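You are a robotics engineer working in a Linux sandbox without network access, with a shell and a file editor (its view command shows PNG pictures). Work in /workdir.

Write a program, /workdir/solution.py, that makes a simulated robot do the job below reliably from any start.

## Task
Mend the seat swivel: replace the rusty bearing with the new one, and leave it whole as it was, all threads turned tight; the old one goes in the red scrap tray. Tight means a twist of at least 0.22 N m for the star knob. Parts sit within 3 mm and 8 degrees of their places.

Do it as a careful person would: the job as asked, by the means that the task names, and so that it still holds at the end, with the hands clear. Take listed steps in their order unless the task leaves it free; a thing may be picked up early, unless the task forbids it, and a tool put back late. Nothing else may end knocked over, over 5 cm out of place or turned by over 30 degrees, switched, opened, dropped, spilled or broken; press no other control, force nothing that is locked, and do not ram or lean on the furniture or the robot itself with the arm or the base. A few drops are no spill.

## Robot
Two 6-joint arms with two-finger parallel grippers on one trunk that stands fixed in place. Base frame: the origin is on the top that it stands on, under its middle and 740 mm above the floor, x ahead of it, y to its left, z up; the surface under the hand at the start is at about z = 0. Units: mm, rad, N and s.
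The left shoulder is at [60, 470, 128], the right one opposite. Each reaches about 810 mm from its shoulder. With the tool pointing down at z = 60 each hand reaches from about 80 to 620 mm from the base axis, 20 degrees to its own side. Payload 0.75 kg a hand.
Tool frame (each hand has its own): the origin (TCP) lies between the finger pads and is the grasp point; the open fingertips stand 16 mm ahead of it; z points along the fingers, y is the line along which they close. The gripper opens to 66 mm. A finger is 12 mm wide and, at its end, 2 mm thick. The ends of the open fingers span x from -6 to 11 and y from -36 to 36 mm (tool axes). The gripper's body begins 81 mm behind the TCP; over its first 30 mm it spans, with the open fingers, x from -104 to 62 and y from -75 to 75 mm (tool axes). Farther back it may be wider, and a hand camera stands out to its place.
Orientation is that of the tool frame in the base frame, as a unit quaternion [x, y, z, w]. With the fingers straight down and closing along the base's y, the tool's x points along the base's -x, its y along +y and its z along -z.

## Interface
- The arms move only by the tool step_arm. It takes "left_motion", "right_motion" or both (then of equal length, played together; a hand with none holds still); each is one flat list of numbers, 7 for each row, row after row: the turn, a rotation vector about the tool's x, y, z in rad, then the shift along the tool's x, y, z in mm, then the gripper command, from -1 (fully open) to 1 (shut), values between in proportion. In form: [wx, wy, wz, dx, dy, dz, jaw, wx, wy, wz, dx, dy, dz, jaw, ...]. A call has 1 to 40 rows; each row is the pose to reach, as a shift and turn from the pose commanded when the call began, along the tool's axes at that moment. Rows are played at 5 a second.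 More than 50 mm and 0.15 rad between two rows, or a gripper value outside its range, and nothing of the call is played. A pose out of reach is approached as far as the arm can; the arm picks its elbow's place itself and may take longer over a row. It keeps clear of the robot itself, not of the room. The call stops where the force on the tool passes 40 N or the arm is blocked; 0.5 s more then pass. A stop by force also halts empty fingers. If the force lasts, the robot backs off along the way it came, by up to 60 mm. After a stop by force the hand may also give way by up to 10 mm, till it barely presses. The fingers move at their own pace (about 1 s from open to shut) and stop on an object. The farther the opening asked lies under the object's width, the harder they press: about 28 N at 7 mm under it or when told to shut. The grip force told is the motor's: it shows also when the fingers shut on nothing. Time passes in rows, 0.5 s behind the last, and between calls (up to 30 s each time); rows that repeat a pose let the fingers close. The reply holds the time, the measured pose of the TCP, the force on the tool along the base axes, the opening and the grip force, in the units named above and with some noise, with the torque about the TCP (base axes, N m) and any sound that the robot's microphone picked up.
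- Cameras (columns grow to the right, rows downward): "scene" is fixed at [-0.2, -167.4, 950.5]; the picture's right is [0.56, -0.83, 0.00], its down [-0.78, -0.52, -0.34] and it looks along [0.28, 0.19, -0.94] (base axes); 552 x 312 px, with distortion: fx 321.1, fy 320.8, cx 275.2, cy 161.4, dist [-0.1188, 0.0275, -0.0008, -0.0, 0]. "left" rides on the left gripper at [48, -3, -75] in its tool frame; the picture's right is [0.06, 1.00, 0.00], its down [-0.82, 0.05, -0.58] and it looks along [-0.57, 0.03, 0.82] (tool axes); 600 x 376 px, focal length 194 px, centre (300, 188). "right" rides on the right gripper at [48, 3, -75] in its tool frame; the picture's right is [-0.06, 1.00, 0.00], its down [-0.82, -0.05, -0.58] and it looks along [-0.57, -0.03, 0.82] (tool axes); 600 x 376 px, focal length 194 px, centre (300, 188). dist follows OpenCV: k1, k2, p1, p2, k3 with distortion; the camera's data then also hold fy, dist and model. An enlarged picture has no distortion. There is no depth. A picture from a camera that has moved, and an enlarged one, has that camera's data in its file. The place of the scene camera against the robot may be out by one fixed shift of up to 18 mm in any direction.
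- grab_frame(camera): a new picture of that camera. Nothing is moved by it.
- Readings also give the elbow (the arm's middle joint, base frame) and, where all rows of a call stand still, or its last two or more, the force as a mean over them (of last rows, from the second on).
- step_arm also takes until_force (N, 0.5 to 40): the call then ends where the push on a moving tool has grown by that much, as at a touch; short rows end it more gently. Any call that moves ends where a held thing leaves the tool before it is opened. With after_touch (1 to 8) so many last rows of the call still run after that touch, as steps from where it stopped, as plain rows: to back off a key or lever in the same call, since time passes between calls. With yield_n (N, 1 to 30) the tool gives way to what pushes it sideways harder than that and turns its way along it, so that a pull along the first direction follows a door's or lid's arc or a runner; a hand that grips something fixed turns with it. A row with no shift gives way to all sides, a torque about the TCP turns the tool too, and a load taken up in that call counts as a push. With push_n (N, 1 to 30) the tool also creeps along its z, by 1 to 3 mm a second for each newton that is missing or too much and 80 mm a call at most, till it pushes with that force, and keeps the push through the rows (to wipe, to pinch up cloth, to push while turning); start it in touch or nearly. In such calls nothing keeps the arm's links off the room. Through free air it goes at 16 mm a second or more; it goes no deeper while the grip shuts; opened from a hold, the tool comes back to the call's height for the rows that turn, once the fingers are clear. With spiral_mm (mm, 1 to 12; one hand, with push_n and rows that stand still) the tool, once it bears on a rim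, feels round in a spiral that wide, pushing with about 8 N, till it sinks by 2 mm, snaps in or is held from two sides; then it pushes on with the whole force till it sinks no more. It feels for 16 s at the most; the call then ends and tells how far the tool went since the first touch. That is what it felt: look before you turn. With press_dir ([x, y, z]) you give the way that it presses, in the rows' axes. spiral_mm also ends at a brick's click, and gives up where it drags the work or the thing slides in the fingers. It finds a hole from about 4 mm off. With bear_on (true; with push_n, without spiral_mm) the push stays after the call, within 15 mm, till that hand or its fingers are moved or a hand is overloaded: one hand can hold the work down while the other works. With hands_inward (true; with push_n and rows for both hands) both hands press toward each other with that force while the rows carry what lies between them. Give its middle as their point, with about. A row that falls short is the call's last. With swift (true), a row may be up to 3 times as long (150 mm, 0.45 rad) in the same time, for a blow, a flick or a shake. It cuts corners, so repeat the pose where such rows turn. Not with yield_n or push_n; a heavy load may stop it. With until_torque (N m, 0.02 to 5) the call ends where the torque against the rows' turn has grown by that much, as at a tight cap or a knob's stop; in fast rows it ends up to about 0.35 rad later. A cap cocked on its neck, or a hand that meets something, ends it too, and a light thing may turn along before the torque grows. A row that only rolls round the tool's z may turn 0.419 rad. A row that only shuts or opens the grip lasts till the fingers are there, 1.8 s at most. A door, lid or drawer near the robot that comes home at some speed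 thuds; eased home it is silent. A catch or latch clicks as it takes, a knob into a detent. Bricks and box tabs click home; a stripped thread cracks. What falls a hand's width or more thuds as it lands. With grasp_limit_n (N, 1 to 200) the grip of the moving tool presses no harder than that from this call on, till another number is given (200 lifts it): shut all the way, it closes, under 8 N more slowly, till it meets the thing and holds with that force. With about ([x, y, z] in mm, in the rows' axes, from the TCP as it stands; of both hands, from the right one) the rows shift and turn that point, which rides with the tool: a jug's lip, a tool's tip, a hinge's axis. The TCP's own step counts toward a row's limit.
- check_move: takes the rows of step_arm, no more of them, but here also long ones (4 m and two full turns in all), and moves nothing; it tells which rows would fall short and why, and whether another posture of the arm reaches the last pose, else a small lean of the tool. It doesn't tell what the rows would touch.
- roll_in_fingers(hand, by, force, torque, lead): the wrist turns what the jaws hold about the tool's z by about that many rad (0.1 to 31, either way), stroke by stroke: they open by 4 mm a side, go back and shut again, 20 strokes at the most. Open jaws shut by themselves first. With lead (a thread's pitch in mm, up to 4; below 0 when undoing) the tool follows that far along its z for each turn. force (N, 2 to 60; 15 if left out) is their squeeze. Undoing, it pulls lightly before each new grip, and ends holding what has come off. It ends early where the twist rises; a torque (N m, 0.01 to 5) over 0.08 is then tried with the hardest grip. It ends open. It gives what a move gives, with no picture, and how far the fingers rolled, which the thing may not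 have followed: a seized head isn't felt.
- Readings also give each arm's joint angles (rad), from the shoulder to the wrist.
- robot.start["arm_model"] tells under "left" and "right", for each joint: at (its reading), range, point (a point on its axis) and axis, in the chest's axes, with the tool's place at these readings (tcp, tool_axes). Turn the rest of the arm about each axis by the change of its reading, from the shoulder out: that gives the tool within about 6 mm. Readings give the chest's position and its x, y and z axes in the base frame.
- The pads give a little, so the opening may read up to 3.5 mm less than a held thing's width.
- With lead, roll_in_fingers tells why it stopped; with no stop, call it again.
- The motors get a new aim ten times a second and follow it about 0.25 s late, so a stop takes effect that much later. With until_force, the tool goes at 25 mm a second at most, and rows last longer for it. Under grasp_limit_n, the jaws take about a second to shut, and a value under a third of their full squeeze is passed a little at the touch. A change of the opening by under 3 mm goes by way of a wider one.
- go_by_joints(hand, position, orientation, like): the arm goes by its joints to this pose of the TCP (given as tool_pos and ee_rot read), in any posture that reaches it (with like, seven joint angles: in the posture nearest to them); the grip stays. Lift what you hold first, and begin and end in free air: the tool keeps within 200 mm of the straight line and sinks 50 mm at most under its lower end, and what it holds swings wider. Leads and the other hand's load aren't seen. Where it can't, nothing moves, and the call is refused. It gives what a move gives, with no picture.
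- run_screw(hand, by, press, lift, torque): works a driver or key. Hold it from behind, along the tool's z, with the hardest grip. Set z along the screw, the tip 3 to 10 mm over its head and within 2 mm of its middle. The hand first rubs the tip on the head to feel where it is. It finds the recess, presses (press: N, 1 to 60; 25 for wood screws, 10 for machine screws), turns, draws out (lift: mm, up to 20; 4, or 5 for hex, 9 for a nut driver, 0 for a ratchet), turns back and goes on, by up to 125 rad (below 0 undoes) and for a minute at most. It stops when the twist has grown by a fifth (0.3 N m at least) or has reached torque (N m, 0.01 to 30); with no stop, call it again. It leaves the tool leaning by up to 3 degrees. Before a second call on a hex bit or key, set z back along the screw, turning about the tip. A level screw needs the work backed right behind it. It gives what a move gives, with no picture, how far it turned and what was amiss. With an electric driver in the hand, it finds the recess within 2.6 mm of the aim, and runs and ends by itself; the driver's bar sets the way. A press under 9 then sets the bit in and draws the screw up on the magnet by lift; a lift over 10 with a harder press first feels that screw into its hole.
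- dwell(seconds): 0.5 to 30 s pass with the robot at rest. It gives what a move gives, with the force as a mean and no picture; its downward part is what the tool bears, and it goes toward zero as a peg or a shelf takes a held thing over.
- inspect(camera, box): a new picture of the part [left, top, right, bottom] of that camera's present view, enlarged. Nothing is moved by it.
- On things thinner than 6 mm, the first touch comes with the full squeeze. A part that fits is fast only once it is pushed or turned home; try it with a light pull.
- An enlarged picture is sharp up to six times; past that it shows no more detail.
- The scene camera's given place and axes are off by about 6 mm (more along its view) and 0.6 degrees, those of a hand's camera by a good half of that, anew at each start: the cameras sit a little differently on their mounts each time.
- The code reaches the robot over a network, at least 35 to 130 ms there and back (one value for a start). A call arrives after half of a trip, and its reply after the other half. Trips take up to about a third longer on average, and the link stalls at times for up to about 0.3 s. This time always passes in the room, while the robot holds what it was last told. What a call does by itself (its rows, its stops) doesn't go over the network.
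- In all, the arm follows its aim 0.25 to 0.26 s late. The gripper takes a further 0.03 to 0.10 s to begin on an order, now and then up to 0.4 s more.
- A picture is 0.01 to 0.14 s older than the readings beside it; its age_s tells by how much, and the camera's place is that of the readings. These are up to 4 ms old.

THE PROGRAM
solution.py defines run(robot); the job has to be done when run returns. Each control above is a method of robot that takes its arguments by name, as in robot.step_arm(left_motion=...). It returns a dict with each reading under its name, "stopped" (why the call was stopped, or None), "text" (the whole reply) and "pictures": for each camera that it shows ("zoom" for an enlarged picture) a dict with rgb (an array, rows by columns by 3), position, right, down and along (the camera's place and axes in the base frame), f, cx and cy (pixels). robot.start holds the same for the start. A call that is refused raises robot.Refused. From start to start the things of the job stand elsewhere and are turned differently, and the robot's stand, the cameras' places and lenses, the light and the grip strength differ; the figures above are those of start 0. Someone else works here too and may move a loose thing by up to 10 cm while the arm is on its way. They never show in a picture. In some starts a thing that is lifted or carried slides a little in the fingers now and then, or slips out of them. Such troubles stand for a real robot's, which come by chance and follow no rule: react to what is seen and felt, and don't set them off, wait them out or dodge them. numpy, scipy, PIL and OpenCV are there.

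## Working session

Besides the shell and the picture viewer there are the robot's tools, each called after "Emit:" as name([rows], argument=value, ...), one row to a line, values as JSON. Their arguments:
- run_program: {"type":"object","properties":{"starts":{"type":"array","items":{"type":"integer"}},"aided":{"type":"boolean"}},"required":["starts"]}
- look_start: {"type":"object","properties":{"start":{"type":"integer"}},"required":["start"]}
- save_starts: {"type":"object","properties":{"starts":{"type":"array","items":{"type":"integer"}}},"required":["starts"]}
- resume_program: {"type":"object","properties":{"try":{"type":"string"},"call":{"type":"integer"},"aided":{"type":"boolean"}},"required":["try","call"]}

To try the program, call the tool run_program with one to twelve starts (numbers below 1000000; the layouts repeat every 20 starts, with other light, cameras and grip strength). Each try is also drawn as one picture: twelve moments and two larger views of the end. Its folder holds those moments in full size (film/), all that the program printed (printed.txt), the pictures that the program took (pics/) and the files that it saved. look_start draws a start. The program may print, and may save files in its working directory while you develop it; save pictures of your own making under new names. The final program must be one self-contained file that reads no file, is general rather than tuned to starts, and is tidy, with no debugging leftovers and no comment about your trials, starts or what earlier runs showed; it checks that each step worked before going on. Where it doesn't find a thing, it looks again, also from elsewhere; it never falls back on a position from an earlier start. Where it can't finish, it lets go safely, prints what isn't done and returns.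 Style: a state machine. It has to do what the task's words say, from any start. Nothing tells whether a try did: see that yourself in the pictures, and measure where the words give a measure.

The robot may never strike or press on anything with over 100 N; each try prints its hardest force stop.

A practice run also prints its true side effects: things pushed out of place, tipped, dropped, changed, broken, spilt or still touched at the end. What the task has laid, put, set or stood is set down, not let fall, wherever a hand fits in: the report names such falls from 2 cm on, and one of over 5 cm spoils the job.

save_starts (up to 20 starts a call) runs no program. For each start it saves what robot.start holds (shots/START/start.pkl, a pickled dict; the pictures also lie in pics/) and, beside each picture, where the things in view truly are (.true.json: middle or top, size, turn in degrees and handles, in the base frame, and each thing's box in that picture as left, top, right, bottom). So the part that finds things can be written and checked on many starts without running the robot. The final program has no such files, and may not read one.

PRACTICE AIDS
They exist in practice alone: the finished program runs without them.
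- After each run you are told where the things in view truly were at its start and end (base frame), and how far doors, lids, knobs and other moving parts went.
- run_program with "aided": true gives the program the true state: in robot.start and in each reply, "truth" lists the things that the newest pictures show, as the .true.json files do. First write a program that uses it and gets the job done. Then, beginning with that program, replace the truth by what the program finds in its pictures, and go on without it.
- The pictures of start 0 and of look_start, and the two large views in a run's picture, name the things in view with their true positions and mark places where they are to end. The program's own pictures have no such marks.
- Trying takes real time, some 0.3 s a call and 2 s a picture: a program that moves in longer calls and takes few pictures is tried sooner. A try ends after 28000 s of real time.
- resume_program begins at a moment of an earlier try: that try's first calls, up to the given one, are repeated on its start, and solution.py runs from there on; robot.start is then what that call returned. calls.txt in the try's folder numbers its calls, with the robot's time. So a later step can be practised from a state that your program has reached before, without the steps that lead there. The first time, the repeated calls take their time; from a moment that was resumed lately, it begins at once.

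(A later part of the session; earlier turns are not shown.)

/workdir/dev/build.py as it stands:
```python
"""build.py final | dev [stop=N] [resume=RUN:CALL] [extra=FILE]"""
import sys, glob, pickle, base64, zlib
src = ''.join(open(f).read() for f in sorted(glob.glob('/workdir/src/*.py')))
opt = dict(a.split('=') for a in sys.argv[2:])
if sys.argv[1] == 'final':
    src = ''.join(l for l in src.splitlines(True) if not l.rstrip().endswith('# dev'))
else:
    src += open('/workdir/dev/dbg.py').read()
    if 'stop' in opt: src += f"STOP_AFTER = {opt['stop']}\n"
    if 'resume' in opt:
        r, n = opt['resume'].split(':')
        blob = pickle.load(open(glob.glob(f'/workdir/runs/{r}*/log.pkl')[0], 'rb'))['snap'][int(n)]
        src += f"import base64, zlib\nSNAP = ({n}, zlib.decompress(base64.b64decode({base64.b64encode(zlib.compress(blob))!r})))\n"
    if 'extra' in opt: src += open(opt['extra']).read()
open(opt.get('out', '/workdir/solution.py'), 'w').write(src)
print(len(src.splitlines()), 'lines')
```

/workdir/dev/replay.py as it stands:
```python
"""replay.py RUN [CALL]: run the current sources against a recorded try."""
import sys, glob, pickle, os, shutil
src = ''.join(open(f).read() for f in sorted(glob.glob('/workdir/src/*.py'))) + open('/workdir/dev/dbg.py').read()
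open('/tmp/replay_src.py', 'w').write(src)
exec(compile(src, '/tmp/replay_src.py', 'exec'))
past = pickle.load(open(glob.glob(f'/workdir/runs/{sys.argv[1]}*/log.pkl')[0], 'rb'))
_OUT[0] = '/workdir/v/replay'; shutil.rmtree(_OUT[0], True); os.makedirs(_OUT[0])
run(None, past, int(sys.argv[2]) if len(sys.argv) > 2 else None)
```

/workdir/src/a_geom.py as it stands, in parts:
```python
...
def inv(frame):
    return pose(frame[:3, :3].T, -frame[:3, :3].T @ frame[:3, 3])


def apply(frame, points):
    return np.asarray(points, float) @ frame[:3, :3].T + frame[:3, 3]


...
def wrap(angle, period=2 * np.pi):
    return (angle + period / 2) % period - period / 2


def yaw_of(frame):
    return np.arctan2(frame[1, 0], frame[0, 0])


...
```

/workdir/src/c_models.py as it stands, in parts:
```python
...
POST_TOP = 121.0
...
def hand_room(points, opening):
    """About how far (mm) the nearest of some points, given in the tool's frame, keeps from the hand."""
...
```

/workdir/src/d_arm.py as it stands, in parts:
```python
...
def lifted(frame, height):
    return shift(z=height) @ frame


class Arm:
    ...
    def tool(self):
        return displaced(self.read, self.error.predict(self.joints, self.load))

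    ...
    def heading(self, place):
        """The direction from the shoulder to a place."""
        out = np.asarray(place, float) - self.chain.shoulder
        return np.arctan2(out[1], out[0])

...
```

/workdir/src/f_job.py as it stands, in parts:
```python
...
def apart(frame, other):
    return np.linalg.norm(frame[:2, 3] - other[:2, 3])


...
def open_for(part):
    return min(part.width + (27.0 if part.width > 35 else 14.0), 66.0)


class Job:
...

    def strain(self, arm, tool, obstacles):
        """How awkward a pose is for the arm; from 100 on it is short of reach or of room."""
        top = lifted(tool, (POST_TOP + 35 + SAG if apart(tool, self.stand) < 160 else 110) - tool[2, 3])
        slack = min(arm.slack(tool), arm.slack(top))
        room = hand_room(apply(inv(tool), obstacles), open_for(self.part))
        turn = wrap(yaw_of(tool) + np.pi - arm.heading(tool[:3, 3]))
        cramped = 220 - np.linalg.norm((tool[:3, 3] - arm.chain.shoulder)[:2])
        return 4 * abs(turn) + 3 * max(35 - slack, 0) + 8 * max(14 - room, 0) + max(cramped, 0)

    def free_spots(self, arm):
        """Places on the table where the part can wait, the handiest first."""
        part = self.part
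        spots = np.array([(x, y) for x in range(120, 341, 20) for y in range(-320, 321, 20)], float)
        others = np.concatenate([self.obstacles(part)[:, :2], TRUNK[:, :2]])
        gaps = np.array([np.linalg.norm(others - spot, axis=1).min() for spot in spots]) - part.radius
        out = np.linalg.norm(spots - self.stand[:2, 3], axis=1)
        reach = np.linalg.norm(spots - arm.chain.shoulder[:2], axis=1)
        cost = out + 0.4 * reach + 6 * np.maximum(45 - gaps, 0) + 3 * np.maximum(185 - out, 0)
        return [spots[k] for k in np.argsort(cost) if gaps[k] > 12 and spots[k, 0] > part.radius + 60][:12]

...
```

Emit:
run_program(starts=[0,8,4])

```text
start 0: the program ran to its end; ended at 15 s after 16 calls; force stops 0; side effects: none; picture: runs/009_start0/film.png
truly, at the start (base frame, mm): new bearing middle [274.0, 179.0, 8.0], turned -180.0 degrees; seat spider middle [349.0, -11.0, 86.0], turned -90.0 degrees; brass collar middle [349.0, -11.0, 105.0], turned -90.0 degrees; star knob middle [349.0, -12.0, 121.0], turned -90.0 degrees; rusty bearing middle [349.0, -11.0, 64.0], turned -90.0 degrees; scrap top [315.0, -278.0, 4.0], turned -117.0 degrees; red scrap tray middle [315.0, -278.0, 15.0], turned -117.0 degrees; swivel stand middle [349.0, -11.0, 60.0], turned -90.0 degrees; leaflet middle [645.0, -19.0, 133.0], turned -88.0 degrees
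truly, at the end (base frame, mm): new bearing middle [274.0, 179.0, 8.0], turned -180.0 degrees; seat spider middle [349.0, -11.0, 86.0], turned -90.0 degrees; brass collar middle [349.0, -11.0, 105.0], turned -90.0 degrees; star knob middle [349.0, -12.0, 121.0], turned -90.0 degrees; rusty bearing middle [349.0, -11.0, 64.0], turned -90.0 degrees; scrap top [315.0, -278.0, 4.0], turned -117.0 degrees; swivel stand middle [349.0, -11.0, 60.0], turned -90.0 degrees; yellow duster middle [278.0, 478.0, 25.0], its own corners [[383.0, 517.0, 5.0], [331.0, 433.0, 29.0], [223.0, 416.0, 39.0], [223.0, 545.0, 61.0]], 21% lying open; red scrap tray middle [315.0, -278.0, 15.0], turned -117.0 degrees; cloth tub middle [389.0, 474.0, 40.0], turned -90.0 degrees; leaflet middle [645.0, -19.0, 133.0], turned -88.0 degrees; green cloth middle [478.0, 483.0, 34.0], its own corners [[509.0, 479.0, 5.0], [455.0, 398.0, 7.0], [545.0, 405.0, 53.0], [495.0, 580.0, 62.0]], 26% lying open
[16] Setback: no hand can get at the star knob
[16] Setback: no hand can get at the star knob
[16] Setback: no hand can get at the star knob
[16] real 20 cpu 7 sim 11.5 pics 12

start 8: the program ran to its end; ended at 15 s after 16 calls; force stops 0; side effects: none; picture: runs/009_start8/film.png
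truly, at the start (base frame, mm): new bearing middle [385.0, 183.0, 8.0], turned -11.0 degrees; seat spider middle [349.0, 39.0, 86.0], turned -90.0 degrees; brass collar middle [349.0, 39.0, 105.0], turned -90.0 degrees; star knob middle [349.0, 38.0, 121.0], turned -90.0 degrees; rusty bearing middle [349.0, 39.0, 64.0], turned -90.0 degrees; scrap top [318.0, -246.0, 4.0], turned -62.0 degrees; swivel stand middle [349.0, 39.0, 60.0], turned -90.0 degrees; red scrap tray middle [318.0, -246.0, 15.0], turned -62.0 degrees; leaflet middle [629.0, 14.0, 133.0], turned -91.0 degrees
truly, at the end (base frame, mm): new bearing middle [385.0, 183.0, 8.0], turned -11.0 degrees; seat spider middle [349.0, 39.0, 86.0], turned -90.0 degrees; brass collar middle [349.0, 39.0, 105.0], turned -90.0 degrees; star knob middle [349.0, 38.0, 121.0], turned -90.0 degrees; rusty bearing middle [349.0, 39.0, 64.0], turned -90.0 degrees; scrap top [318.0, -246.0, 4.0], turned -62.0 degrees; swivel stand middle [349.0, 39.0, 60.0], turned -90.0 degrees; red scrap tray middle [318.0, -246.0, 15.0], turned -62.0 degrees; leaflet middle [629.0, 14.0, 133.0], turned -91.0 degrees; orange t-shirt middle [407.0, -579.0, 44.0], its own corners (two of the hem, then the upper outer ends) [[414.0, -673.0, 3.0], [388.0, -568.0, 2.0], [533.0, -659.0, 12.0], [347.0, -647.0, 1.0]], the middle of its top edge [438.0, -469.0, 4.0], 12% lying open
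[16] Setback: no hand can get at the star knob
[16] Setback: no hand can get at the star knob
[16] Setback: no hand can get at the star knob
[16] real 21 cpu 7 sim 12.1 pics 12

start 4: the program ran to its end; ended at 14 s after 14 calls; force stops 0; side effects: none; picture: runs/009_start4/film.png
truly, at the start (base frame, mm): new bearing middle [225.0, 12.0, 8.0], turned 80.0 degrees; seat spider middle [349.0, -11.0, 86.0], turned -90.0 degrees; brass collar middle [349.0, -11.0, 105.0], turned -90.0 degrees; star knob middle [349.0, -12.0, 121.0], turned -90.0 degrees; rusty bearing middle [349.0, -11.0, 64.0], turned -90.0 degrees; scrap top [387.0, -242.0, 4.0], turned -64.0 degrees; swivel stand middle [349.0, -11.0, 60.0], turned -90.0 degrees; red scrap tray middle [387.0, -242.0, 15.0], turned -64.0 degrees; leaflet middle [628.0, -35.0, 133.0], turned -91.0 degrees
truly, at the end (base frame, mm): new bearing middle [225.0, 12.0, 8.0], turned 80.0 degrees; seat spider middle [349.0, -11.0, 86.0], turned -90.0 degrees; brass collar middle [349.0, -11.0, 105.0], turned -90.0 degrees; star knob middle [349.0, -12.0, 121.0], turned -90.0 degrees; rusty bearing middle [349.0, -11.0, 64.0], turned -90.0 degrees; scrap top [387.0, -242.0, 4.0], turned -64.0 degrees; swivel stand middle [349.0, -11.0, 60.0], turned -90.0 degrees; red scrap tray middle [387.0, -242.0, 15.0], turned -64.0 degrees; yellow duster middle [278.0, 478.0, 25.0], its own corners [[383.0, 517.0, 5.0], [331.0, 433.0, 29.0], [223.0, 416.0, 39.0], [223.0, 545.0, 61.0]], 21% lying open; cloth tub middle [389.0, 474.0, 40.0], turned -90.0 degrees; leaflet middle [628.0, -35.0, 133.0], turned -91.0 degrees; green cloth middle [478.0, 483.0, 34.0], its own corners [[509.0, 479.0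, 5.0], [455.0, 398.0, 7.0], [545.0, 405.0, 53.0], [495.0, 580.0, 62.0]], 26% lying open
[14] Setback: no hand can get at the star knob
[14] Setback: no hand can get at the star knob
[14] Setback: no hand can get at the star knob
[14] real 19 cpu 6 sim 10.6 pics 10
```

```bash
cd /workdir && for r in runs/009_*; do head -32 $r/say.txt | cut -c1-220; echo; done
```

```text
[0] STATE survey  None  t 0
[1]   see fingers 266/299=0.89 [0.39 2.39 4.47]
[2]   see find stand 108/140=0.77
[3]   see fingers 276/288=0.96 [-1.71  2.09 -2.75]
[4]   see find stand 107/146=0.73
[4] sight left innov [ 4.03 -2.04  2.06] [-4.66 -2.54  8.33] left [-3.66 -7.11  2.34] J6 1.05
[4] sight right innov [-3.21  1.2  -2.18] [-6.    1.4  11.96] left [1.53 5.42 5.43] J6 0.86
[4] stand [331.13  -5.39  -0.  ] 1.9251496932686238
[4] STATE find_things  None  t 0
[6]   see scrap tray 89/172=0.52 tint [0.99 0.11] off [3.51 8.21 2.95] [-0.03 -0.01  3.24]
[8]   see scrap tray 177/239=0.74 tint [0.84 0.07] off [0.29 1.09 5.48] [ 0.96  0.76 -0.51]
[10]   see new bearing 206/228=0.90 tint [ 0.02 -0.02] off [-0.55 -1.87  7.43] [0.55 1.23 0.  ]
[15]   see spider 303/324=0.94 tint [0.2  0.09] off [10.   -6.14  4.19] [-0.08 -0.15 -0.34]
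[16]   see stand 208/214=0.97
[16] sight right innov [-0.1   0.09  0.15] [-9.14  7.05 -4.38] left [ 0.03  0.05 -0.01] J6 -0.04
[16] STATE choose  None right t 11.5
[16] plan star knob table strain inf right False
[16] plan star knob table strain inf right False
[16] PRINT Setback: no hand can get at the star knob
[16] STATE recover star knob table right t 11.5
[16] STATE choose star knob table right t 11.5
[16] plan star knob table strain inf right False
[16] plan star knob table strain inf right False
[16] PRINT Setback: no hand can get at the star knob
[16] STATE recover star knob table right t 11.5
[16] STATE choose star knob table right t 11.5
[16] plan star knob table strain inf right False
[16] plan star knob table strain inf right False
[16] PRINT Setback: no hand can get at the star knob
[16] STATE recover star knob table right t 11.5
[16] END
[16] PRINT real 20 cpu 7 sim 11.5 pics 12

[0] STATE survey  None  t 0
[1]   see fingers 225/285=0.79 [ 6.33 -0.58 -3.41]
[2]   see find stand 104/131=0.79
[3]   see fingers 278/289=0.96 [ 2.7   0.15 -1.13]
[4]   see find stand 104/144=0.72
[4] sight left innov [ 3.47  1.22 -0.57] [-0.8   3.97 10.78] left [ 2.28 -5.12  3.01] J6 1.05
[4] sight right innov [-1.23  1.9   0.58] [ 3.57 -3.58 12.92] left [4.37 2.96 2.84] J6 0.87
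[4] stand [341.31  -6.16  -0.  ] 3.4313841546883324
[4] STATE find_things  None  t 0
[6]   see scrap tray 142/171=0.83 tint [1.06 0.14] off [-15.51   1.39   3.21] [ 0.74 -0.34 -1.22]
[8]   see new bearing 247/266=0.93 tint [-0.13 -0.12] off [-0.37  1.3   7.84] [-1.49  0.55 -0.  ]
[13]   see spider 275/302=0.91 tint [0.19 0.08] off [ 4.44 -5.13  5.38] [-0.57 -1.08 -0.12]
[14]   see stand 210/215=0.98
[14] sight right innov [0.24 1.13 0.02] [-2.13  5.47 -5.15] left [0.13 0.02 0.01] J6 0.02
[14] STATE choose  None right t 10.6
[14] plan star knob table strain inf right False
[14] plan star knob table strain inf right False
[14] PRINT Setback: no hand can get at the star knob
[14] STATE recover star knob table right t 10.6
[14] STATE choose star knob table right t 10.6
[14] plan star knob table strain inf right False
[14] plan star knob table strain inf right False
[14] PRINT Setback: no hand can get at the star knob
[14] STATE recover star knob table right t 10.6
[14] STATE choose star knob table right t 10.6
[14] plan star knob table strain inf right False
[14] plan star knob table strain inf right False
[14] PRINT Setback: no hand can get at the star knob
[14] STATE recover star knob table right t 10.6
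[14] END
[14] PRINT real 19 cpu 6 sim 10.6 pics 10

[0] STATE survey  None  t 0
[1]   see fingers 295/298=0.99 [ 0.06 -1.26  2.73]
[2]   see find stand 114/156=0.73
[3]   see fingers 245/282=0.87 [ 5.57 -1.78 -4.87]
[4]   see find stand 107/132=0.81
[4] sight left innov [0.93 0.47 4.89] [-11.13  -2.22   4.5 ] left [-0.65 -1.89  0.99] J6 0.88
[4] sight right innov [-4.51 -0.82 -4.86] [-8.83  5.43  1.18] left [-3.11  6.17  3.08] J6 1.06
[4] stand [332.67  42.63  -0.  ] -1.6110912095204608
[4] STATE find_things  None  t 0
[6]   see scrap tray 85/171=0.50 tint [1.04 0.1 ] off [ 1.69  2.64 17.84] [-0.5  -0.06  7.53]
[8]   see scrap tray 192/216=0.89 tint [0.96 0.07] off [-1.19  0.47  1.2 ] [ 0.93 -1.87 -2.93]
[10]   see new bearing 182/188=0.97 tint [0.05 0.04] off [-2.3  -1.33  4.33] [0.52 0.55 0.  ]
[15]   see spider 266/282=0.94 tint [0.21 0.08] off [ 8.26 -0.26  3.72] [ 1.24  0.26 -0.07]
[16]   see stand 204/211=0.97
[16] sight left innov [-0.28  0.62  0.08] [-6.81  0.8  -3.93] left [ 0.04 -0.05 -0.01] J6 -0.1
[16] STATE choose  None left t 12.1
[16] plan star knob table strain inf left False
[16] plan star knob table strain inf left False
[16] PRINT Setback: no hand can get at the star knob
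[16] STATE recover star knob table left t 12.1
[16] STATE choose star knob table left t 12.1
[16] plan star knob table strain inf left False
[16] plan star knob table strain inf left False
[16] PRINT Setback: no hand can get at the star knob
[16] STATE recover star knob table left t 12.1
[16] STATE choose star knob table left t 12.1
[16] plan star knob table strain inf left False
[16] plan star knob table strain inf left False
[16] PRINT Setback: no hand can get at the star knob
[16] STATE recover star knob table left t 12.1
[16] END
[16] PRINT real 21 cpu 7 sim 12.1 pics 12
```

```bash
cd /workdir && python - <<'EOF'
p='/workdir/src/f_job.py'; s=open(p).read()
a=s.index('    def strain('); b=s.index('    def free_spots')
s=s[:a]+'''    def strain(self, arm, tool, obstacles):
        """How awkward a pose is for the arm; from 100 on it is short of reach or of room."""
        out = apart(tool, self.stand)
        slack = min(arm.slack(tool), arm.slack(lifted(tool, (POST_TOP + 32 if out < 160 else 90) - tool[2, 3])))
        room = hand_room(apply(inv(tool), obstacles), open_for(self.part)) if out > 20 else np.inf
        turn = wrap(yaw_of(tool) + np.pi - arm.heading(tool[:3, 3]))
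        cramped = 220 - np.linalg.norm((tool[:3, 3] - arm.chain.shoulder)[:2])
        return (4 * abs(turn) + 0.8 * max(45 - slack, 0) + 3 * max(14 - room, 0) + 0.5 * max(cramped, 0)
                + 100 * (slack < 2 or room < 1))

'''+s[b:]
open(p,'w').write(s)
EOF
for r in 009_start0 009_start8 009_start4; do python dev/replay.py $r >/dev/null; grep -E "plan|DIVERG" v/replay/say.txt; done; python dev/build.py dev stop=2
```

```text
[16] plan star knob table strain 15.6 right [0. 0.]
[16] plan star knob table strain 0.0 left [0. 0.]
[14] plan star knob table strain 18.1 right [0. 0.]
1549 lines
```

Emit:
run_program(starts=[0,8,4])

```text
start 0: the program ran to its end; ended at 710 s after 527 calls; force stops 0; side effects: none; picture: runs/010_start0/film.png
truly, at the start (base frame, mm): new bearing middle [274.0, 179.0, 8.0], turned -180.0 degrees; seat spider middle [349.0, -11.0, 86.0], turned -90.0 degrees; brass collar middle [349.0, -11.0, 105.0], turned -90.0 degrees; star knob middle [349.0, -12.0, 121.0], turned -90.0 degrees; rusty bearing middle [349.0, -11.0, 64.0], turned -90.0 degrees; scrap top [315.0, -278.0, 4.0], turned -117.0 degrees; red scrap tray middle [315.0, -278.0, 15.0], turned -117.0 degrees; swivel stand middle [349.0, -11.0, 60.0], turned -90.0 degrees; leaflet middle [645.0, -19.0, 133.0], turned -88.0 degrees
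truly, at the end (base frame, mm): new bearing middle [349.0, -11.0, 64.0], turned 179.0 degrees; seat spider middle [348.0, -11.0, 86.0], turned -91.0 degrees; brass collar middle [349.0, -10.0, 105.0], turned -101.0 degrees; star knob middle [348.0, -10.0, 121.0], turned 122.0 degrees; rusty bearing middle [311.0, -284.0, 12.0], turned -140.0 degrees; scrap top [316.0, -278.0, 4.0], turned -117.0 degrees; red scrap tray middle [316.0, -278.0, 15.0], turned -117.0 degrees; yellow duster middle [278.0, 478.0, 25.0], its own corners [[383.0, 517.0, 5.0], [331.0, 433.0, 29.0], [223.0, 416.0, 39.0], [223.0, 545.0, 61.0]], 21% lying open; cloth tub middle [389.0, 474.0, 40.0], turned -90.0 degrees; green cloth middle [478.0, 483.0, 34.0], its own corners [[509.0, 479.0, 5.0], [455.0, 398.0, 7.0], [545.0, 405.0, 53.0], [495.0, 580.0, 62.0]], 26% lying open; swivel stand middle [349.0, -11.0, 60.0], turned -90.0 degrees; orange t-shirt middle [406.0, -629.0, 44.0], its own corners (two of the hem, then the upper outer ends) [[414.0, -723.0, 3.0], [388.0, -619.0, 2.0], [533.0, -710.0, 12.0], [347.0, -697.0, 1.0]], the middle of its top edge [438.0, -519.0, 4.0], 12% lying open
[527] The swivel is mended.
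[527] real 861 cpu 35 sim 710.0 pics 106

start 8: the program ran to its end; ended at 44 s after 44 calls; force stops 0; side effects: none; picture: runs/010_start8/film.png
truly, at the start (base frame, mm): new bearing middle [385.0, 183.0, 8.0], turned -11.0 degrees; seat spider middle [349.0, 39.0, 86.0], turned -90.0 degrees; brass collar middle [349.0, 39.0, 105.0], turned -90.0 degrees; star knob middle [349.0, 38.0, 121.0], turned -90.0 degrees; rusty bearing middle [349.0, 39.0, 64.0], turned -90.0 degrees; scrap top [318.0, -246.0, 4.0], turned -62.0 degrees; swivel stand middle [349.0, 39.0, 60.0], turned -90.0 degrees; red scrap tray middle [318.0, -246.0, 15.0], turned -62.0 degrees; leaflet middle [629.0, 14.0, 133.0], turned -91.0 degrees
truly, at the end (base frame, mm): new bearing middle [385.0, 183.0, 8.0], turned -11.0 degrees; seat spider middle [349.0, 39.0, 86.0], turned -90.0 degrees; brass collar middle [349.0, 39.0, 105.0], turned -90.0 degrees; star knob middle [349.0, 38.0, 121.0], turned -90.0 degrees; rusty bearing middle [349.0, 39.0, 64.0], turned -90.0 degrees; scrap top [318.0, -246.0, 4.0], turned -62.0 degrees; swivel stand middle [349.0, 39.0, 60.0], turned -90.0 degrees; red scrap tray middle [318.0, -246.0, 15.0], turned -62.0 degrees; leaflet middle [629.0, 14.0, 133.0], turned -91.0 degrees; orange t-shirt middle [407.0, -579.0, 44.0], its own corners (two of the hem, then the upper outer ends) [[414.0, -673.0, 3.0], [388.0, -568.0, 2.0], [533.0, -659.0, 12.0], [347.0, -647.0, 1.0]], the middle of its top edge [438.0, -469.0, 4.0], 12% lying open
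[25] Setback: row 1 steps farther than a row can; nothing moved
[33] Setback: row 1 steps farther than a row can; nothing moved
[41] Setback: row 1 steps farther than a row can; nothing moved
[41] real 48 cpu 12 sim 44.1 pics 24

start 4: the program ran to its end; ended at 811 s after 599 calls; force stops 0; side effects: none; picture: runs/010_start4/film.png
truly, at the start (base frame, mm): new bearing middle [225.0, 12.0, 8.0], turned 80.0 degrees; seat spider middle [349.0, -11.0, 86.0], turned -90.0 degrees; brass collar middle [349.0, -11.0, 105.0], turned -90.0 degrees; star knob middle [349.0, -12.0, 121.0], turned -90.0 degrees; rusty bearing middle [349.0, -11.0, 64.0], turned -90.0 degrees; scrap top [387.0, -242.0, 4.0], turned -64.0 degrees; swivel stand middle [349.0, -11.0, 60.0], turned -90.0 degrees; red scrap tray middle [387.0, -242.0, 15.0], turned -64.0 degrees; leaflet middle [628.0, -35.0, 133.0], turned -91.0 degrees
truly, at the end (base frame, mm): new bearing middle [349.0, -11.0, 64.0], turned 70.0 degrees; seat spider middle [348.0, -12.0, 86.0], turned -92.0 degrees; brass collar middle [349.0, -11.0, 105.0], turned -12.0 degrees; star knob middle [348.0, -12.0, 121.0], turned -161.0 degrees; rusty bearing middle [380.0, -242.0, 12.0], turned -113.0 degrees; scrap top [387.0, -242.0, 4.0], turned -64.0 degrees; yellow duster middle [278.0, 478.0, 25.0], its own corners [[383.0, 517.0, 5.0], [331.0, 433.0, 29.0], [223.0, 416.0, 39.0], [223.0, 545.0, 61.0]], 21% lying open; red scrap tray middle [387.0, -242.0, 15.0], turned -64.0 degrees; cloth tub middle [389.0, 474.0, 40.0], turned -90.0 degrees; green cloth middle [478.0, 483.0, 34.0], its own corners [[509.0, 479.0, 5.0], [455.0, 398.0, 7.0], [545.0, 405.0, 53.0], [495.0, 580.0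, 62.0]], 26% lying open; swivel stand middle [349.0, -11.0, 60.0], turned -90.0 degrees; orange t-shirt middle [406.0, -629.0, 44.0], its own corners (two of the hem, then the upper outer ends) [[414.0, -723.0, 3.0], [388.0, -619.0, 2.0], [533.0, -710.0, 12.0], [347.0, -697.0, 1.0]], the middle of its top edge [438.0, -519.0, 4.0], 12% lying open
[599] The swivel is mended.
[599] real 991 cpu 37 sim 810.8 pics 122
```

View /workdir/runs/010_start0/film.png

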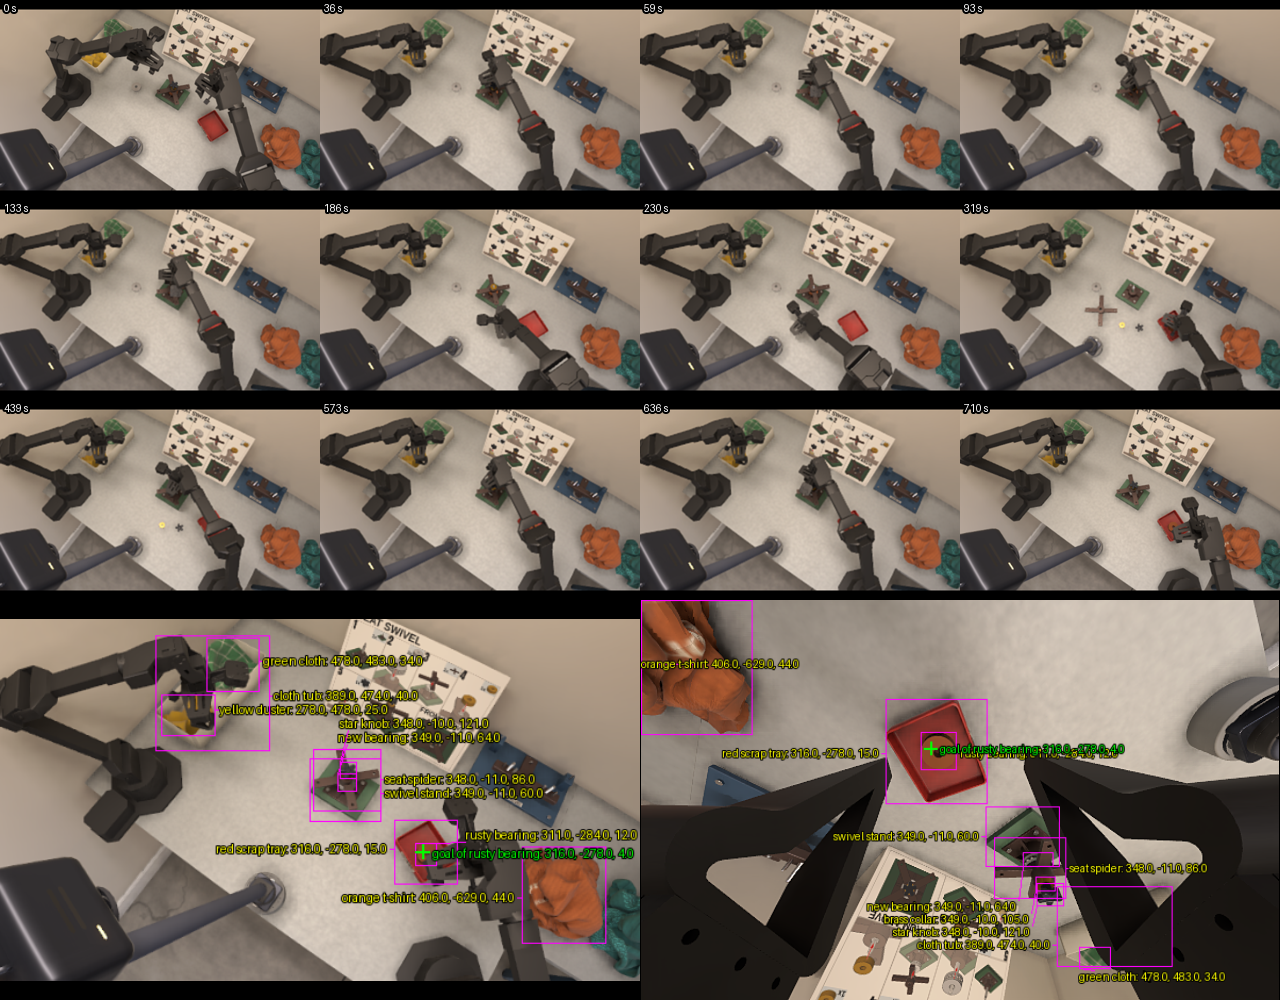

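```bash
cd /workdir && sed -n 18,420p runs/010_start0/say.txt | grep -v "see stand" | cut -c1-170 | sed -n '1,32p;100,260p'
```

```text
[16] STATE approach star knob table right t 11.6
[19] sight right innov [ 0.17 -0.84 -0.1 ] [-1.82 -0.18 -0.3 ] left [-0.91 -0.2  -0.1 ] J6 -0.31
[20]   see star knob 267/276=0.97 tint [ 0.02 -0.04] off [-0.41 -0.48  0.92] [  0.34   0.19 -17.89]
[20] STATE wind star knob table right t 17.1
[23] sight right innov [ 0.37 -0.69 -0.2 ] [-0.97 -0.19 -0.25] left [-0.29 -0.05 -0.01] J6 2.51
[24]   see star knob 274/284=0.96 tint [ 0.01 -0.06] off [-0.13  1.62 -0.33] [-0.16 -0.87  0.23]
[24] knob [ -0.03   1.1  110.1 ] -15.733375442736266
[24] STATE grasp star knob table right t 21.1
[26] settle 1 [-0.05 -0.   -0.45] [0.05 0.79 0.95] push 14.8
[27] shut star knob 37.7 [-0.93  0.6   0.65]
[27] STATE unscrew star knob table right t 26.0
[31]   pull 0.7 -16.1
[33] STATE wind star knob table right t 34.5
[36] sight right innov [-0.09  0.02  0.37] [ 0.43  0.09 -0.08] left [ 0.03  0.07 -0.  ] J6 2.27
[37]   see star knob 264/285=0.93 tint [ 0.01 -0.06] off [-0.57 -5.24 -1.44] [ 0.31 -0.33  5.1 ]
[37] knob [ -0.41   0.87 111.39] -69.89825283846415
[37] STATE grasp star knob table right t 38.2
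[44] settle 6 [ 0.07 -0.07  0.14] [-0.14  0.15  0.09] push 6.7
[45] shut star knob 38.4 [-0.3   0.66 -0.7 ]
[45] STATE unscrew star knob table right t 53.5
[48]   pull -0.0 -12.0
[50] STATE wind star knob table right t 60.6
[53] sight right innov [-0.03  0.04  0.08] [ 0.26 -0.24 -0.06] left [ 0.06  0.01 -0.03] J6 2.28
[54]   see star knob 273/289=0.94 tint [ 0.01 -0.06] off [ 0.49 -1.21  0.27] [ 0.57  0.52 -0.43]
[54] knob [ -0.25   0.86 112.64] -147.19829016744126
[54] STATE grasp star knob table right t 64.3
[56] settle 2 [-0.16  0.27 -0.01] [-0.64 -0.33 -0.95] push 8.1
[57] shut star knob 38.6 [ 0.49  0.56 -1.84]
[57] STATE unscrew star knob table right t 70.8
[60]   pull 0.1 -17.5
[62] STATE wind star knob table right t 77.7
[65] sight right innov [-0.05  0.05 -0.05] [0.07 0.14 0.1 ] left [0.09 0.07 0.07] J6 2.28
[162] shut brass collar 28.1 [ 0.08  0.56 -1.65]
[162] STATE lift brass collar table right t 216.2
[165]   see brass collar 180/181=0.99 tint [0.31 1.53] off [ 1.71  1.49 -0.4 ] [-0.03 -0.11  0.  ]
[165] STATE carry brass collar table right t 218.7
[165] aim brass collar table 0.0 [160. -60.   0.]
[168]   see brass collar 182/182=1.00 tint [0.28 1.16] off [ 0.04  0.11 -0.16] [ 0.08 -0.02 -0.  ]
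[168] STATE lay brass collar table right t 223.0
[170]   lower 16.1 [2.   1.03] push 5.2 4.4 [-0.1  2.3  3.1]
[171]   lower 7.8 [ 1.02 -0.27] push 3.5 4.4 [1.  0.6 3.3]
[172]   lower 3.4 [0.96 0.26] push 4.9 4.4 [0.8 2.  2.9]
[173]   lower 0.3 [ 0.85 -0.32] push 6.8 4.4 [0.6 0.5 7. ]
[174]   lower 0.3 [ 0.93 -0.22] push 8.1 4.4 [ 0.6 -3.1 13.8]
[175]   lower 0.3 [ 1.01 -0.21] push 4.9 4.4 [-1.3 -8.6 18.8]
[176]   lower 0.5 [1.32 1.62] push 9.6 4.4 [-3.1 -7.6 23. ]
[177]   lower 0.3 [1.28 1.72] push 16.6 4.4 [ 0.  -6.7 27.9]
[181]   eased 5.0 17.5
[185]   see brass collar 246/248=0.99 tint [0.22 1.03] off [-0.84  0.61 -0.06] [-0.23 -0.12  0.  ]
[185] STATE choose brass collar table right t 242.4
[185] plan spider table strain 8.2 right [0. 8.]
[185] STATE approach spider table right t 242.4
[190] sight right innov [-0.23 -0.03  0.  ] [-0.43  0.39  0.04] left [-0.01  0.05 -0.  ] J6 -0.65
[191]   see spider 515/527=0.98 tint [0.21 0.1 ] off [ 0.01  0.16 -0.05] [-0.28  0.04  0.24]
[193] sight right innov [-0.17 -0.   -0.04] [-0.01  0.3   0.07] left [-0.    0.13 -0.  ] J6 -0.66
[194]   see spider 509/526=0.97 tint [0.21 0.11] off [ 0.05  0.02 -0.01] [-0.34  0.07  0.01]
[194] STATE grasp spider table right t 252.8
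[196] settle 1 [ 0.34  0.05 -0.07] [ 0.07  0.16 -0.69] push 6.9
[197] shut spider 39.6 [ 1.16 -0.17 -2.25]
[197] STATE lift spider table right t 259.9
[200]   see spider 368/375=0.98 tint [0.21 0.11] off [-0.03 -0.53 -0.29] [-0.2  -0.26 -0.17]
[200] STATE carry spider table right t 262.8
[200] aim spider table 0.0 [160.  80.   0.]
[203]   see spider 362/376=0.96 tint [0.18 0.07] off [-0.   -0.    0.02] [-0.02 -0.06  0.02]
[203] STATE lay spider table right t 267.4
[205]   lower 13.9 [ 0.85 -0.12] push 2.9 2.5 [1.  2.1 1.8]
[206]   lower 6.3 [1.16 0.31] push 2.0 2.5 [0.5 1.2 1.6]
[207]   lower 1.2 [ 1.15 -0.34] push 2.4 2.5 [-0.6  2.4  1.2]
[208]   lower -0.8 [-0.37 -0.6 ] push -0.8 2.5 [ 0.  -1.1  0.8]
[209]   lower -1.5 [-0.32  0.01] push -1.5 2.5 [-1.6 -5.5  4.6]
[210]   lower -1.8 [0.05 1.85] push 5.6 2.5 [-1.  -1.8  8.4]
[211]   lower -1.9 [0.1  2.29] push 5.9 2.5 [-0.8 -2.8  8.8]
[212]   lower -2.0 [0.16 2.28] push 4.2 2.5 [-2.5 -5.8  9.6]
[213]   lower -2.0 [0.16 2.27] push 12.6 2.5 [-1.4 -1.9 15.2]
[217]   eased -4.5 26.4
[221]   see spider 502/546=0.92 tint [0.18 0.07] off [-0.04 -0.52  0.82] [-0.52 -0.1  -0.15]
[221] STATE choose spider table right t 287.8
[221] plan rusty bearing tray strain 34.2 right [4.26 6.77]
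[221] STATE approach rusty bearing tray right t 287.8
[225] sight right innov [ 0.13 -0.03 -0.05] [ 0.21 -0.24 -0.04] left [-0.02 -0.06 -0.03] J6 -0.06
[226]   see rusty bearing 309/319=0.97 tint [0.58 0.56] off [0.02 0.   0.65] [-0.23  0.17  0.  ]
[228] sight right innov [-0.05  0.12  0.09] [-0.06  0.54  0.3 ] left [-0.    0.09  0.05] J6 -0.06
[229]   see rusty bearing 300/337=0.89 tint [0.59 0.58] off [ 0.06 -0.02 -0.56] [-0.23  0.11 -0.  ]
[229] STATE grasp rusty bearing tray right t 297.2
[232] settle 2 [-0.03  0.12 -0.25] [-0.11  0.14  0.18] push 1.6
[233] shut rusty bearing 51.5 [ 0.13 -0.45 -0.98]
[233] STATE lift rusty bearing tray right t 303.9
[236]   see rusty bearing 233/253=0.92 tint [0.61 0.63] off [0.16 1.08 0.05] [ 0.16  0.06 -0.  ]
[236] STATE carry rusty bearing tray right t 307.8
[236] aim rusty bearing tray 31.7 [ 306.24 -277.9     4.  ]
[239]   see rusty bearing 246/256=0.96 tint [0.6  0.59] off [-0.04 -0.07  0.05] [-0.17  0.02  0.  ]
[240]   see scrap tray 176/189=0.93 tint [0.84 0.09] off [ 3.68  0.8  -0.11] [0.17 0.08 0.12]
[240] STATE lay rusty bearing tray right t 312.6
[242]   lower 15.2 [0.25 0.58] push 4.2 2.5 [1.3 0.7 2.8]
[243]   lower 7.6 [ 0.41 -0.24] push 3.6 2.5 [1.  0.6 2.6]
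[244]   lower 2.8 [0.42 0.13] push 3.9 2.5 [ 1.2 -0.4  3.6]
[245]   lower 2.5 [0.92 0.58] push 11.2 2.5 [-0.2 -0.5 13.5]
[249]   eased 0.2 26.4
[252]   see rusty bearing 293/295=0.99 tint [0.6  0.56] off [-0.72 -0.36  0.17] [0.05 0.08 0.  ]
[252] STATE choose rusty bearing tray right t 327.1
[252] plan new bearing post strain 3.8 left [ 4.43 -6.65]
[252] STATE approach new bearing post left t 327.1
[257]   see new bearing 276/292=0.95 tint [0.03 0.01] off [10.08 -0.9  -1.53] [-1.11  2.4  -0.  ]
[259]   see new bearing 286/305=0.94 tint [0.05 0.05] off [3.98 0.72 0.66] [-1.01  2.56 -0.  ]
[259] STATE grasp new bearing post left t 335.6
[264] settle 4 [ 0.05 -0.11  0.09] [ 0.62 -0.22  0.18] push 0.2
[265] shut new bearing 51.8 [ 0.38 -1.02 -0.57]
[265] STATE lift new bearing post left t 346.0
[268]   see new bearing 252/260=0.97 tint [0.03 0.01] off [ 1.   -0.21  0.14] [-1.7   2.04  0.  ]
[268] STATE carry new bearing post left t 348.6
[268] aim new bearing post 3.0 [331.36  -5.22  56.  ]
[272]   see new bearing 256/260=0.98 tint [0.05 0.05] off [-0.07  0.08  0.04] [0.22 0.06 0.  ]
[272] STATE line_up new bearing post left t 355.0
[273] sight left innov [ 1.17 -3.23 -0.4 ] [-13.03  -4.7   -8.78] left [-0.07  0.02 -0.02] J6 -0.0
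[276] settle 3 [-0.09 -0.06 -0.06] [-0.54  0.4   0.33] push 4.0
[277]   see new bearing 257/260=0.99 tint [0.04 0.04] off [ 0.   -0.01 -0.01] [-0.02 -0.07  0.  ]
[278] sight left innov [ 0.04 -0.2   0.13] [-0.14 -0.2   0.19] left [-0.2  -0.03  0.05] J6 -0.04
[278] STATE insert new bearing post left t 361.1
[279]   lower 62.8 [-0.55 -0.03] push 5.3 4.0 [ 4.2 -6.1  1.8]
[280]   lower 58.1 [-0.04 -0.77] push 2.6 4.0 [ 1.3 -2.9  1.6]
[281]   lower 50.6 [-0.11 -0.65] push 2.5 4.0 [ 1.5 -1.5  2. ]
[282]   lower 46.8 [-0.22  0.15] push 2.8 4.0 [ 2.1 -2.4  1.6]
[283]   lower 45.7 [0.05 0.26] push 1.5 4.0 [ 0.8 -0.9  1.5]
[284]   lower 43.5 [ 0.32 -0.5 ] push 2.9 4.0 [ 0.1 -0.4  3.6]
[285]   lower 39.9 [ 0.27 -0.09] push 1.8 4.0 [ 0.6 -0.8  2.1]
[286]   lower 30.7 [-0.26  0.53] push 2.5 4.0 [ 1.5 -1.5  1.9]
[287]   lower 24.4 [-0.49  0.42] push 3.3 4.0 [-0.1 -0.2  4.1]
[288]   lower 15.9 [-0.59  0.21] push 2.8 4.0 [-0.6 -0.5  3.6]
[289]   lower 7.0 [-0.8   0.41] push 2.1 4.0 [-0.3  0.2  3.1]
[290]   lower 3.2 [-0.72  0.36] push 1.2 4.0 [-0.7  0.2  2.3]
[291]   lower 0.4 [-0.56 -0.  ] push -2.2 4.0 [-3.7  5.5  3.3]
[292]   lower 0.3 [-0.46 -0.1 ] push 4.2 4.0 [-2.2  3.8  8.3]
[293]   lower 0.2 [-0.51 -0.21] push 13.5 4.0 [ 0.  -0.7 14.4]
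[293] inserted new bearing over seat 0.2 [-0.51 -0.21]
[295]   eased -4.2 75.8
[299] sight left innov [ 0.49  0.18 -0.07] [ 0.84 -0.66 -2.93] left [ 0.04 -0.04 -0.  ] J6 -0.04
[300]   see new bearing 310/345=0.90 tint [0.04 0.02] off [ 0.41 -0.41  0.09] [ 0.25  0.13 -0.  ]
[300] seated new bearing [ 0.37 -0.45 56.09] -5.5236188144365155
[300] STATE choose new bearing post left t 384.5
[300] plan spider post strain 8.4 right [0. 8.]
[300] STATE approach spider post right t 384.5
[306]   see spider 489/548=0.89 tint [0.17 0.07] off [0.13 0.32 0.24] [-0.52 -0.17 -0.1 ]
[308]   see spider 488/515=0.95 tint [0.17 0.08] off [ 0.3   0.18 -0.16] [-0.54 -0.05 -0.02]
[308] STATE grasp spider post right t 399.6
[312] settle 3 [-0.26 -0.03  0.06] [-0.32  0.03 -1.01] push 5.6
[313] shut spider 39.5 [-0.9  -0.37 -1.1 ]
[313] STATE lift spider post right t 409.6
[316]   see spider 385/405=0.95 tint [0.18 0.08] off [-0.3  -1.92 -0.03] [-0.13 -0.24 -4.52]
[316] STATE carry spider post right t 412.4
[316] aim spider post 9.2 [331.36  -5.22  72.  ]
[320]   see spider 378/395=0.96 tint [0.21 0.11] off [-0.04 -0.   -0.02] [-0.05  0.02 -0.02]
[320] STATE line_up spider post right t 419.4
[321] sight right innov [ 0.42 -0.38  0.12] [-1.16 -0.65  0.28] left [-0.86 -0.73  0.16] J6 -0.73
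[323] settle 2 [-0.32 -0.05  0.06] [-0.26 -0.05 -1.22] push 12.4
[324]   see spider 376/395=0.95 tint [0.21 0.11] off [ 0.   -0.    0.01] [ 0.01 -0.01 -0.01]
[325] sight right innov [ 0.4  -0.22 -0.09] [-0.5  -0.81 -0.1 ] left [-0.47 -0.74  0.02] J6 -0.73
[325] STATE insert spider post right t 423.8
[326]   lower 44.9 [-0.61  0.63] push 12.4 12.4 [10.9 16.8  1. ]
[327]   lower 37.0 [-0.78  0.39] push 11.6 12.4 [10.8 15.7  0.3]
[328]   lower 32.1 [-1.08  0.07] push 10.6 12.4 [11.3 16.3 -1.5]
[329]   lower 31.4 [-0.71  0.31] push 6.3 12.4 [ 7.6 11.  -1.6]
[330]   lower 28.3 [-0.59  0.27] push 9.7 12.4 [ 9.7 14.5 -1. ]
[331]   lower 26.7 [-0.18  0.44] push 8.3 12.4 [ 7.9 11.1  0.1]
[332]   lower 23.0 [-0.46  0.11] push 10.6 12.4 [ 8.7 13.7  0.4]
[333]   lower 16.8 [-0.27 -0.36] push 9.9 12.4 [ 8.9 12.3  0.1]
[334]   lower 10.3 [-0.31  0.08] push 8.6 12.4 [ 7.4 12.  -0.7]
[335]   lower 4.6 [-0.22 -0.21] push 8.6 12.4 [ 6.8 11.4 -0.4]
[336]   lower 2.2 [-0.12 -0.15] push 8.5 12.4 [ 6.8 11.3 -0.5]
[337]   lower 0.7 [ 0.03 -0.01] push 11.3 12.4 [ 6.9 11.8  2.2]
[338]   lower 0.5 [0.05 0.11] push 13.9 12.4 [ 6.5 10.9  5.8]
[339]   lower 0.4 [0.04 0.24] push 14.6 12.4 [6.1 8.2 8.5]
[340]   lower 0.3 [0.14 0.15] push 14.2 12.4 [5.9 7.1 9.2]
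[341]   lower 0.4 [0.22 0.39] push 15.1 12.4 [ 3.9  4.8 12.5]
[342]   lower 0.4 [0.43 0.64] push 16.0 12.4 [ 3.2  4.3 14.1]
[343]   lower 0.4 [0.41 0.65] push 14.9 12.4 [ 0.8  2.1 15.5]
[344]   lower 0.5 [0.32 0.5 ] push 15.4 12.4 [ 0.9  0.8 16.8]
[345]   lower 0.4 [0.39 0.51] push 14.8 12.4 [-0.9 -3.4 19.9]
[346]   lower 0.4 [0.29 0.44] push 17.9 12.4 [ 0.1 -1.6 21.5]
[347]   lower 0.4 [0.3  0.47] push 17.8 12.4 [-0.7 -3.5 23.2]
[348]   lower 0.4 [0.29 0.53] push 20.1 12.4 [-2.1 -5.7 28. ]
[348] inserted spider over seat 0.4 [0.29 0.53]
[351]   eased 2.2 101.6
[356] sight right innov [-0.11  0.01  0.  ] [ 0.67  0.28 -0.05] left [ 0.03  0.08 -0.03] J6 -0.74
[357]   see spider 524/548=0.96 tint [0.21 0.1 ] off [-0.7  -0.17 -0.04] [-0.28 -0.01 -0.13]
[357] seated spider [-0.7  -0.17 71.96] -0.4141485245920314
[357] STATE choose spider post right t 457.1
[357] plan brass collar post strain 1.5 right [4.31 6.73]
[357] STATE approach brass collar post right t 457.1
[362]   see brass collar 233/236=0.99 tint [0.26 1.04] off [-0.17  0.23  0.4 ] [-0.19  0.05 -0.  ]
[364]   see brass collar 250/251=1.00 tint [0.28 0.91] off [ 0.44  0.04 -0.41] [-0.33  0.02 -0.  ]
[364] STATE grasp brass collar post right t 466.6
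[366] settle 1 [ 0.01 -0.22 -0.34] [-0.11  0.18  0.53] push 3.8
[367] shut brass collar 26.9 [ 0.38 -0.56  0.04]
```

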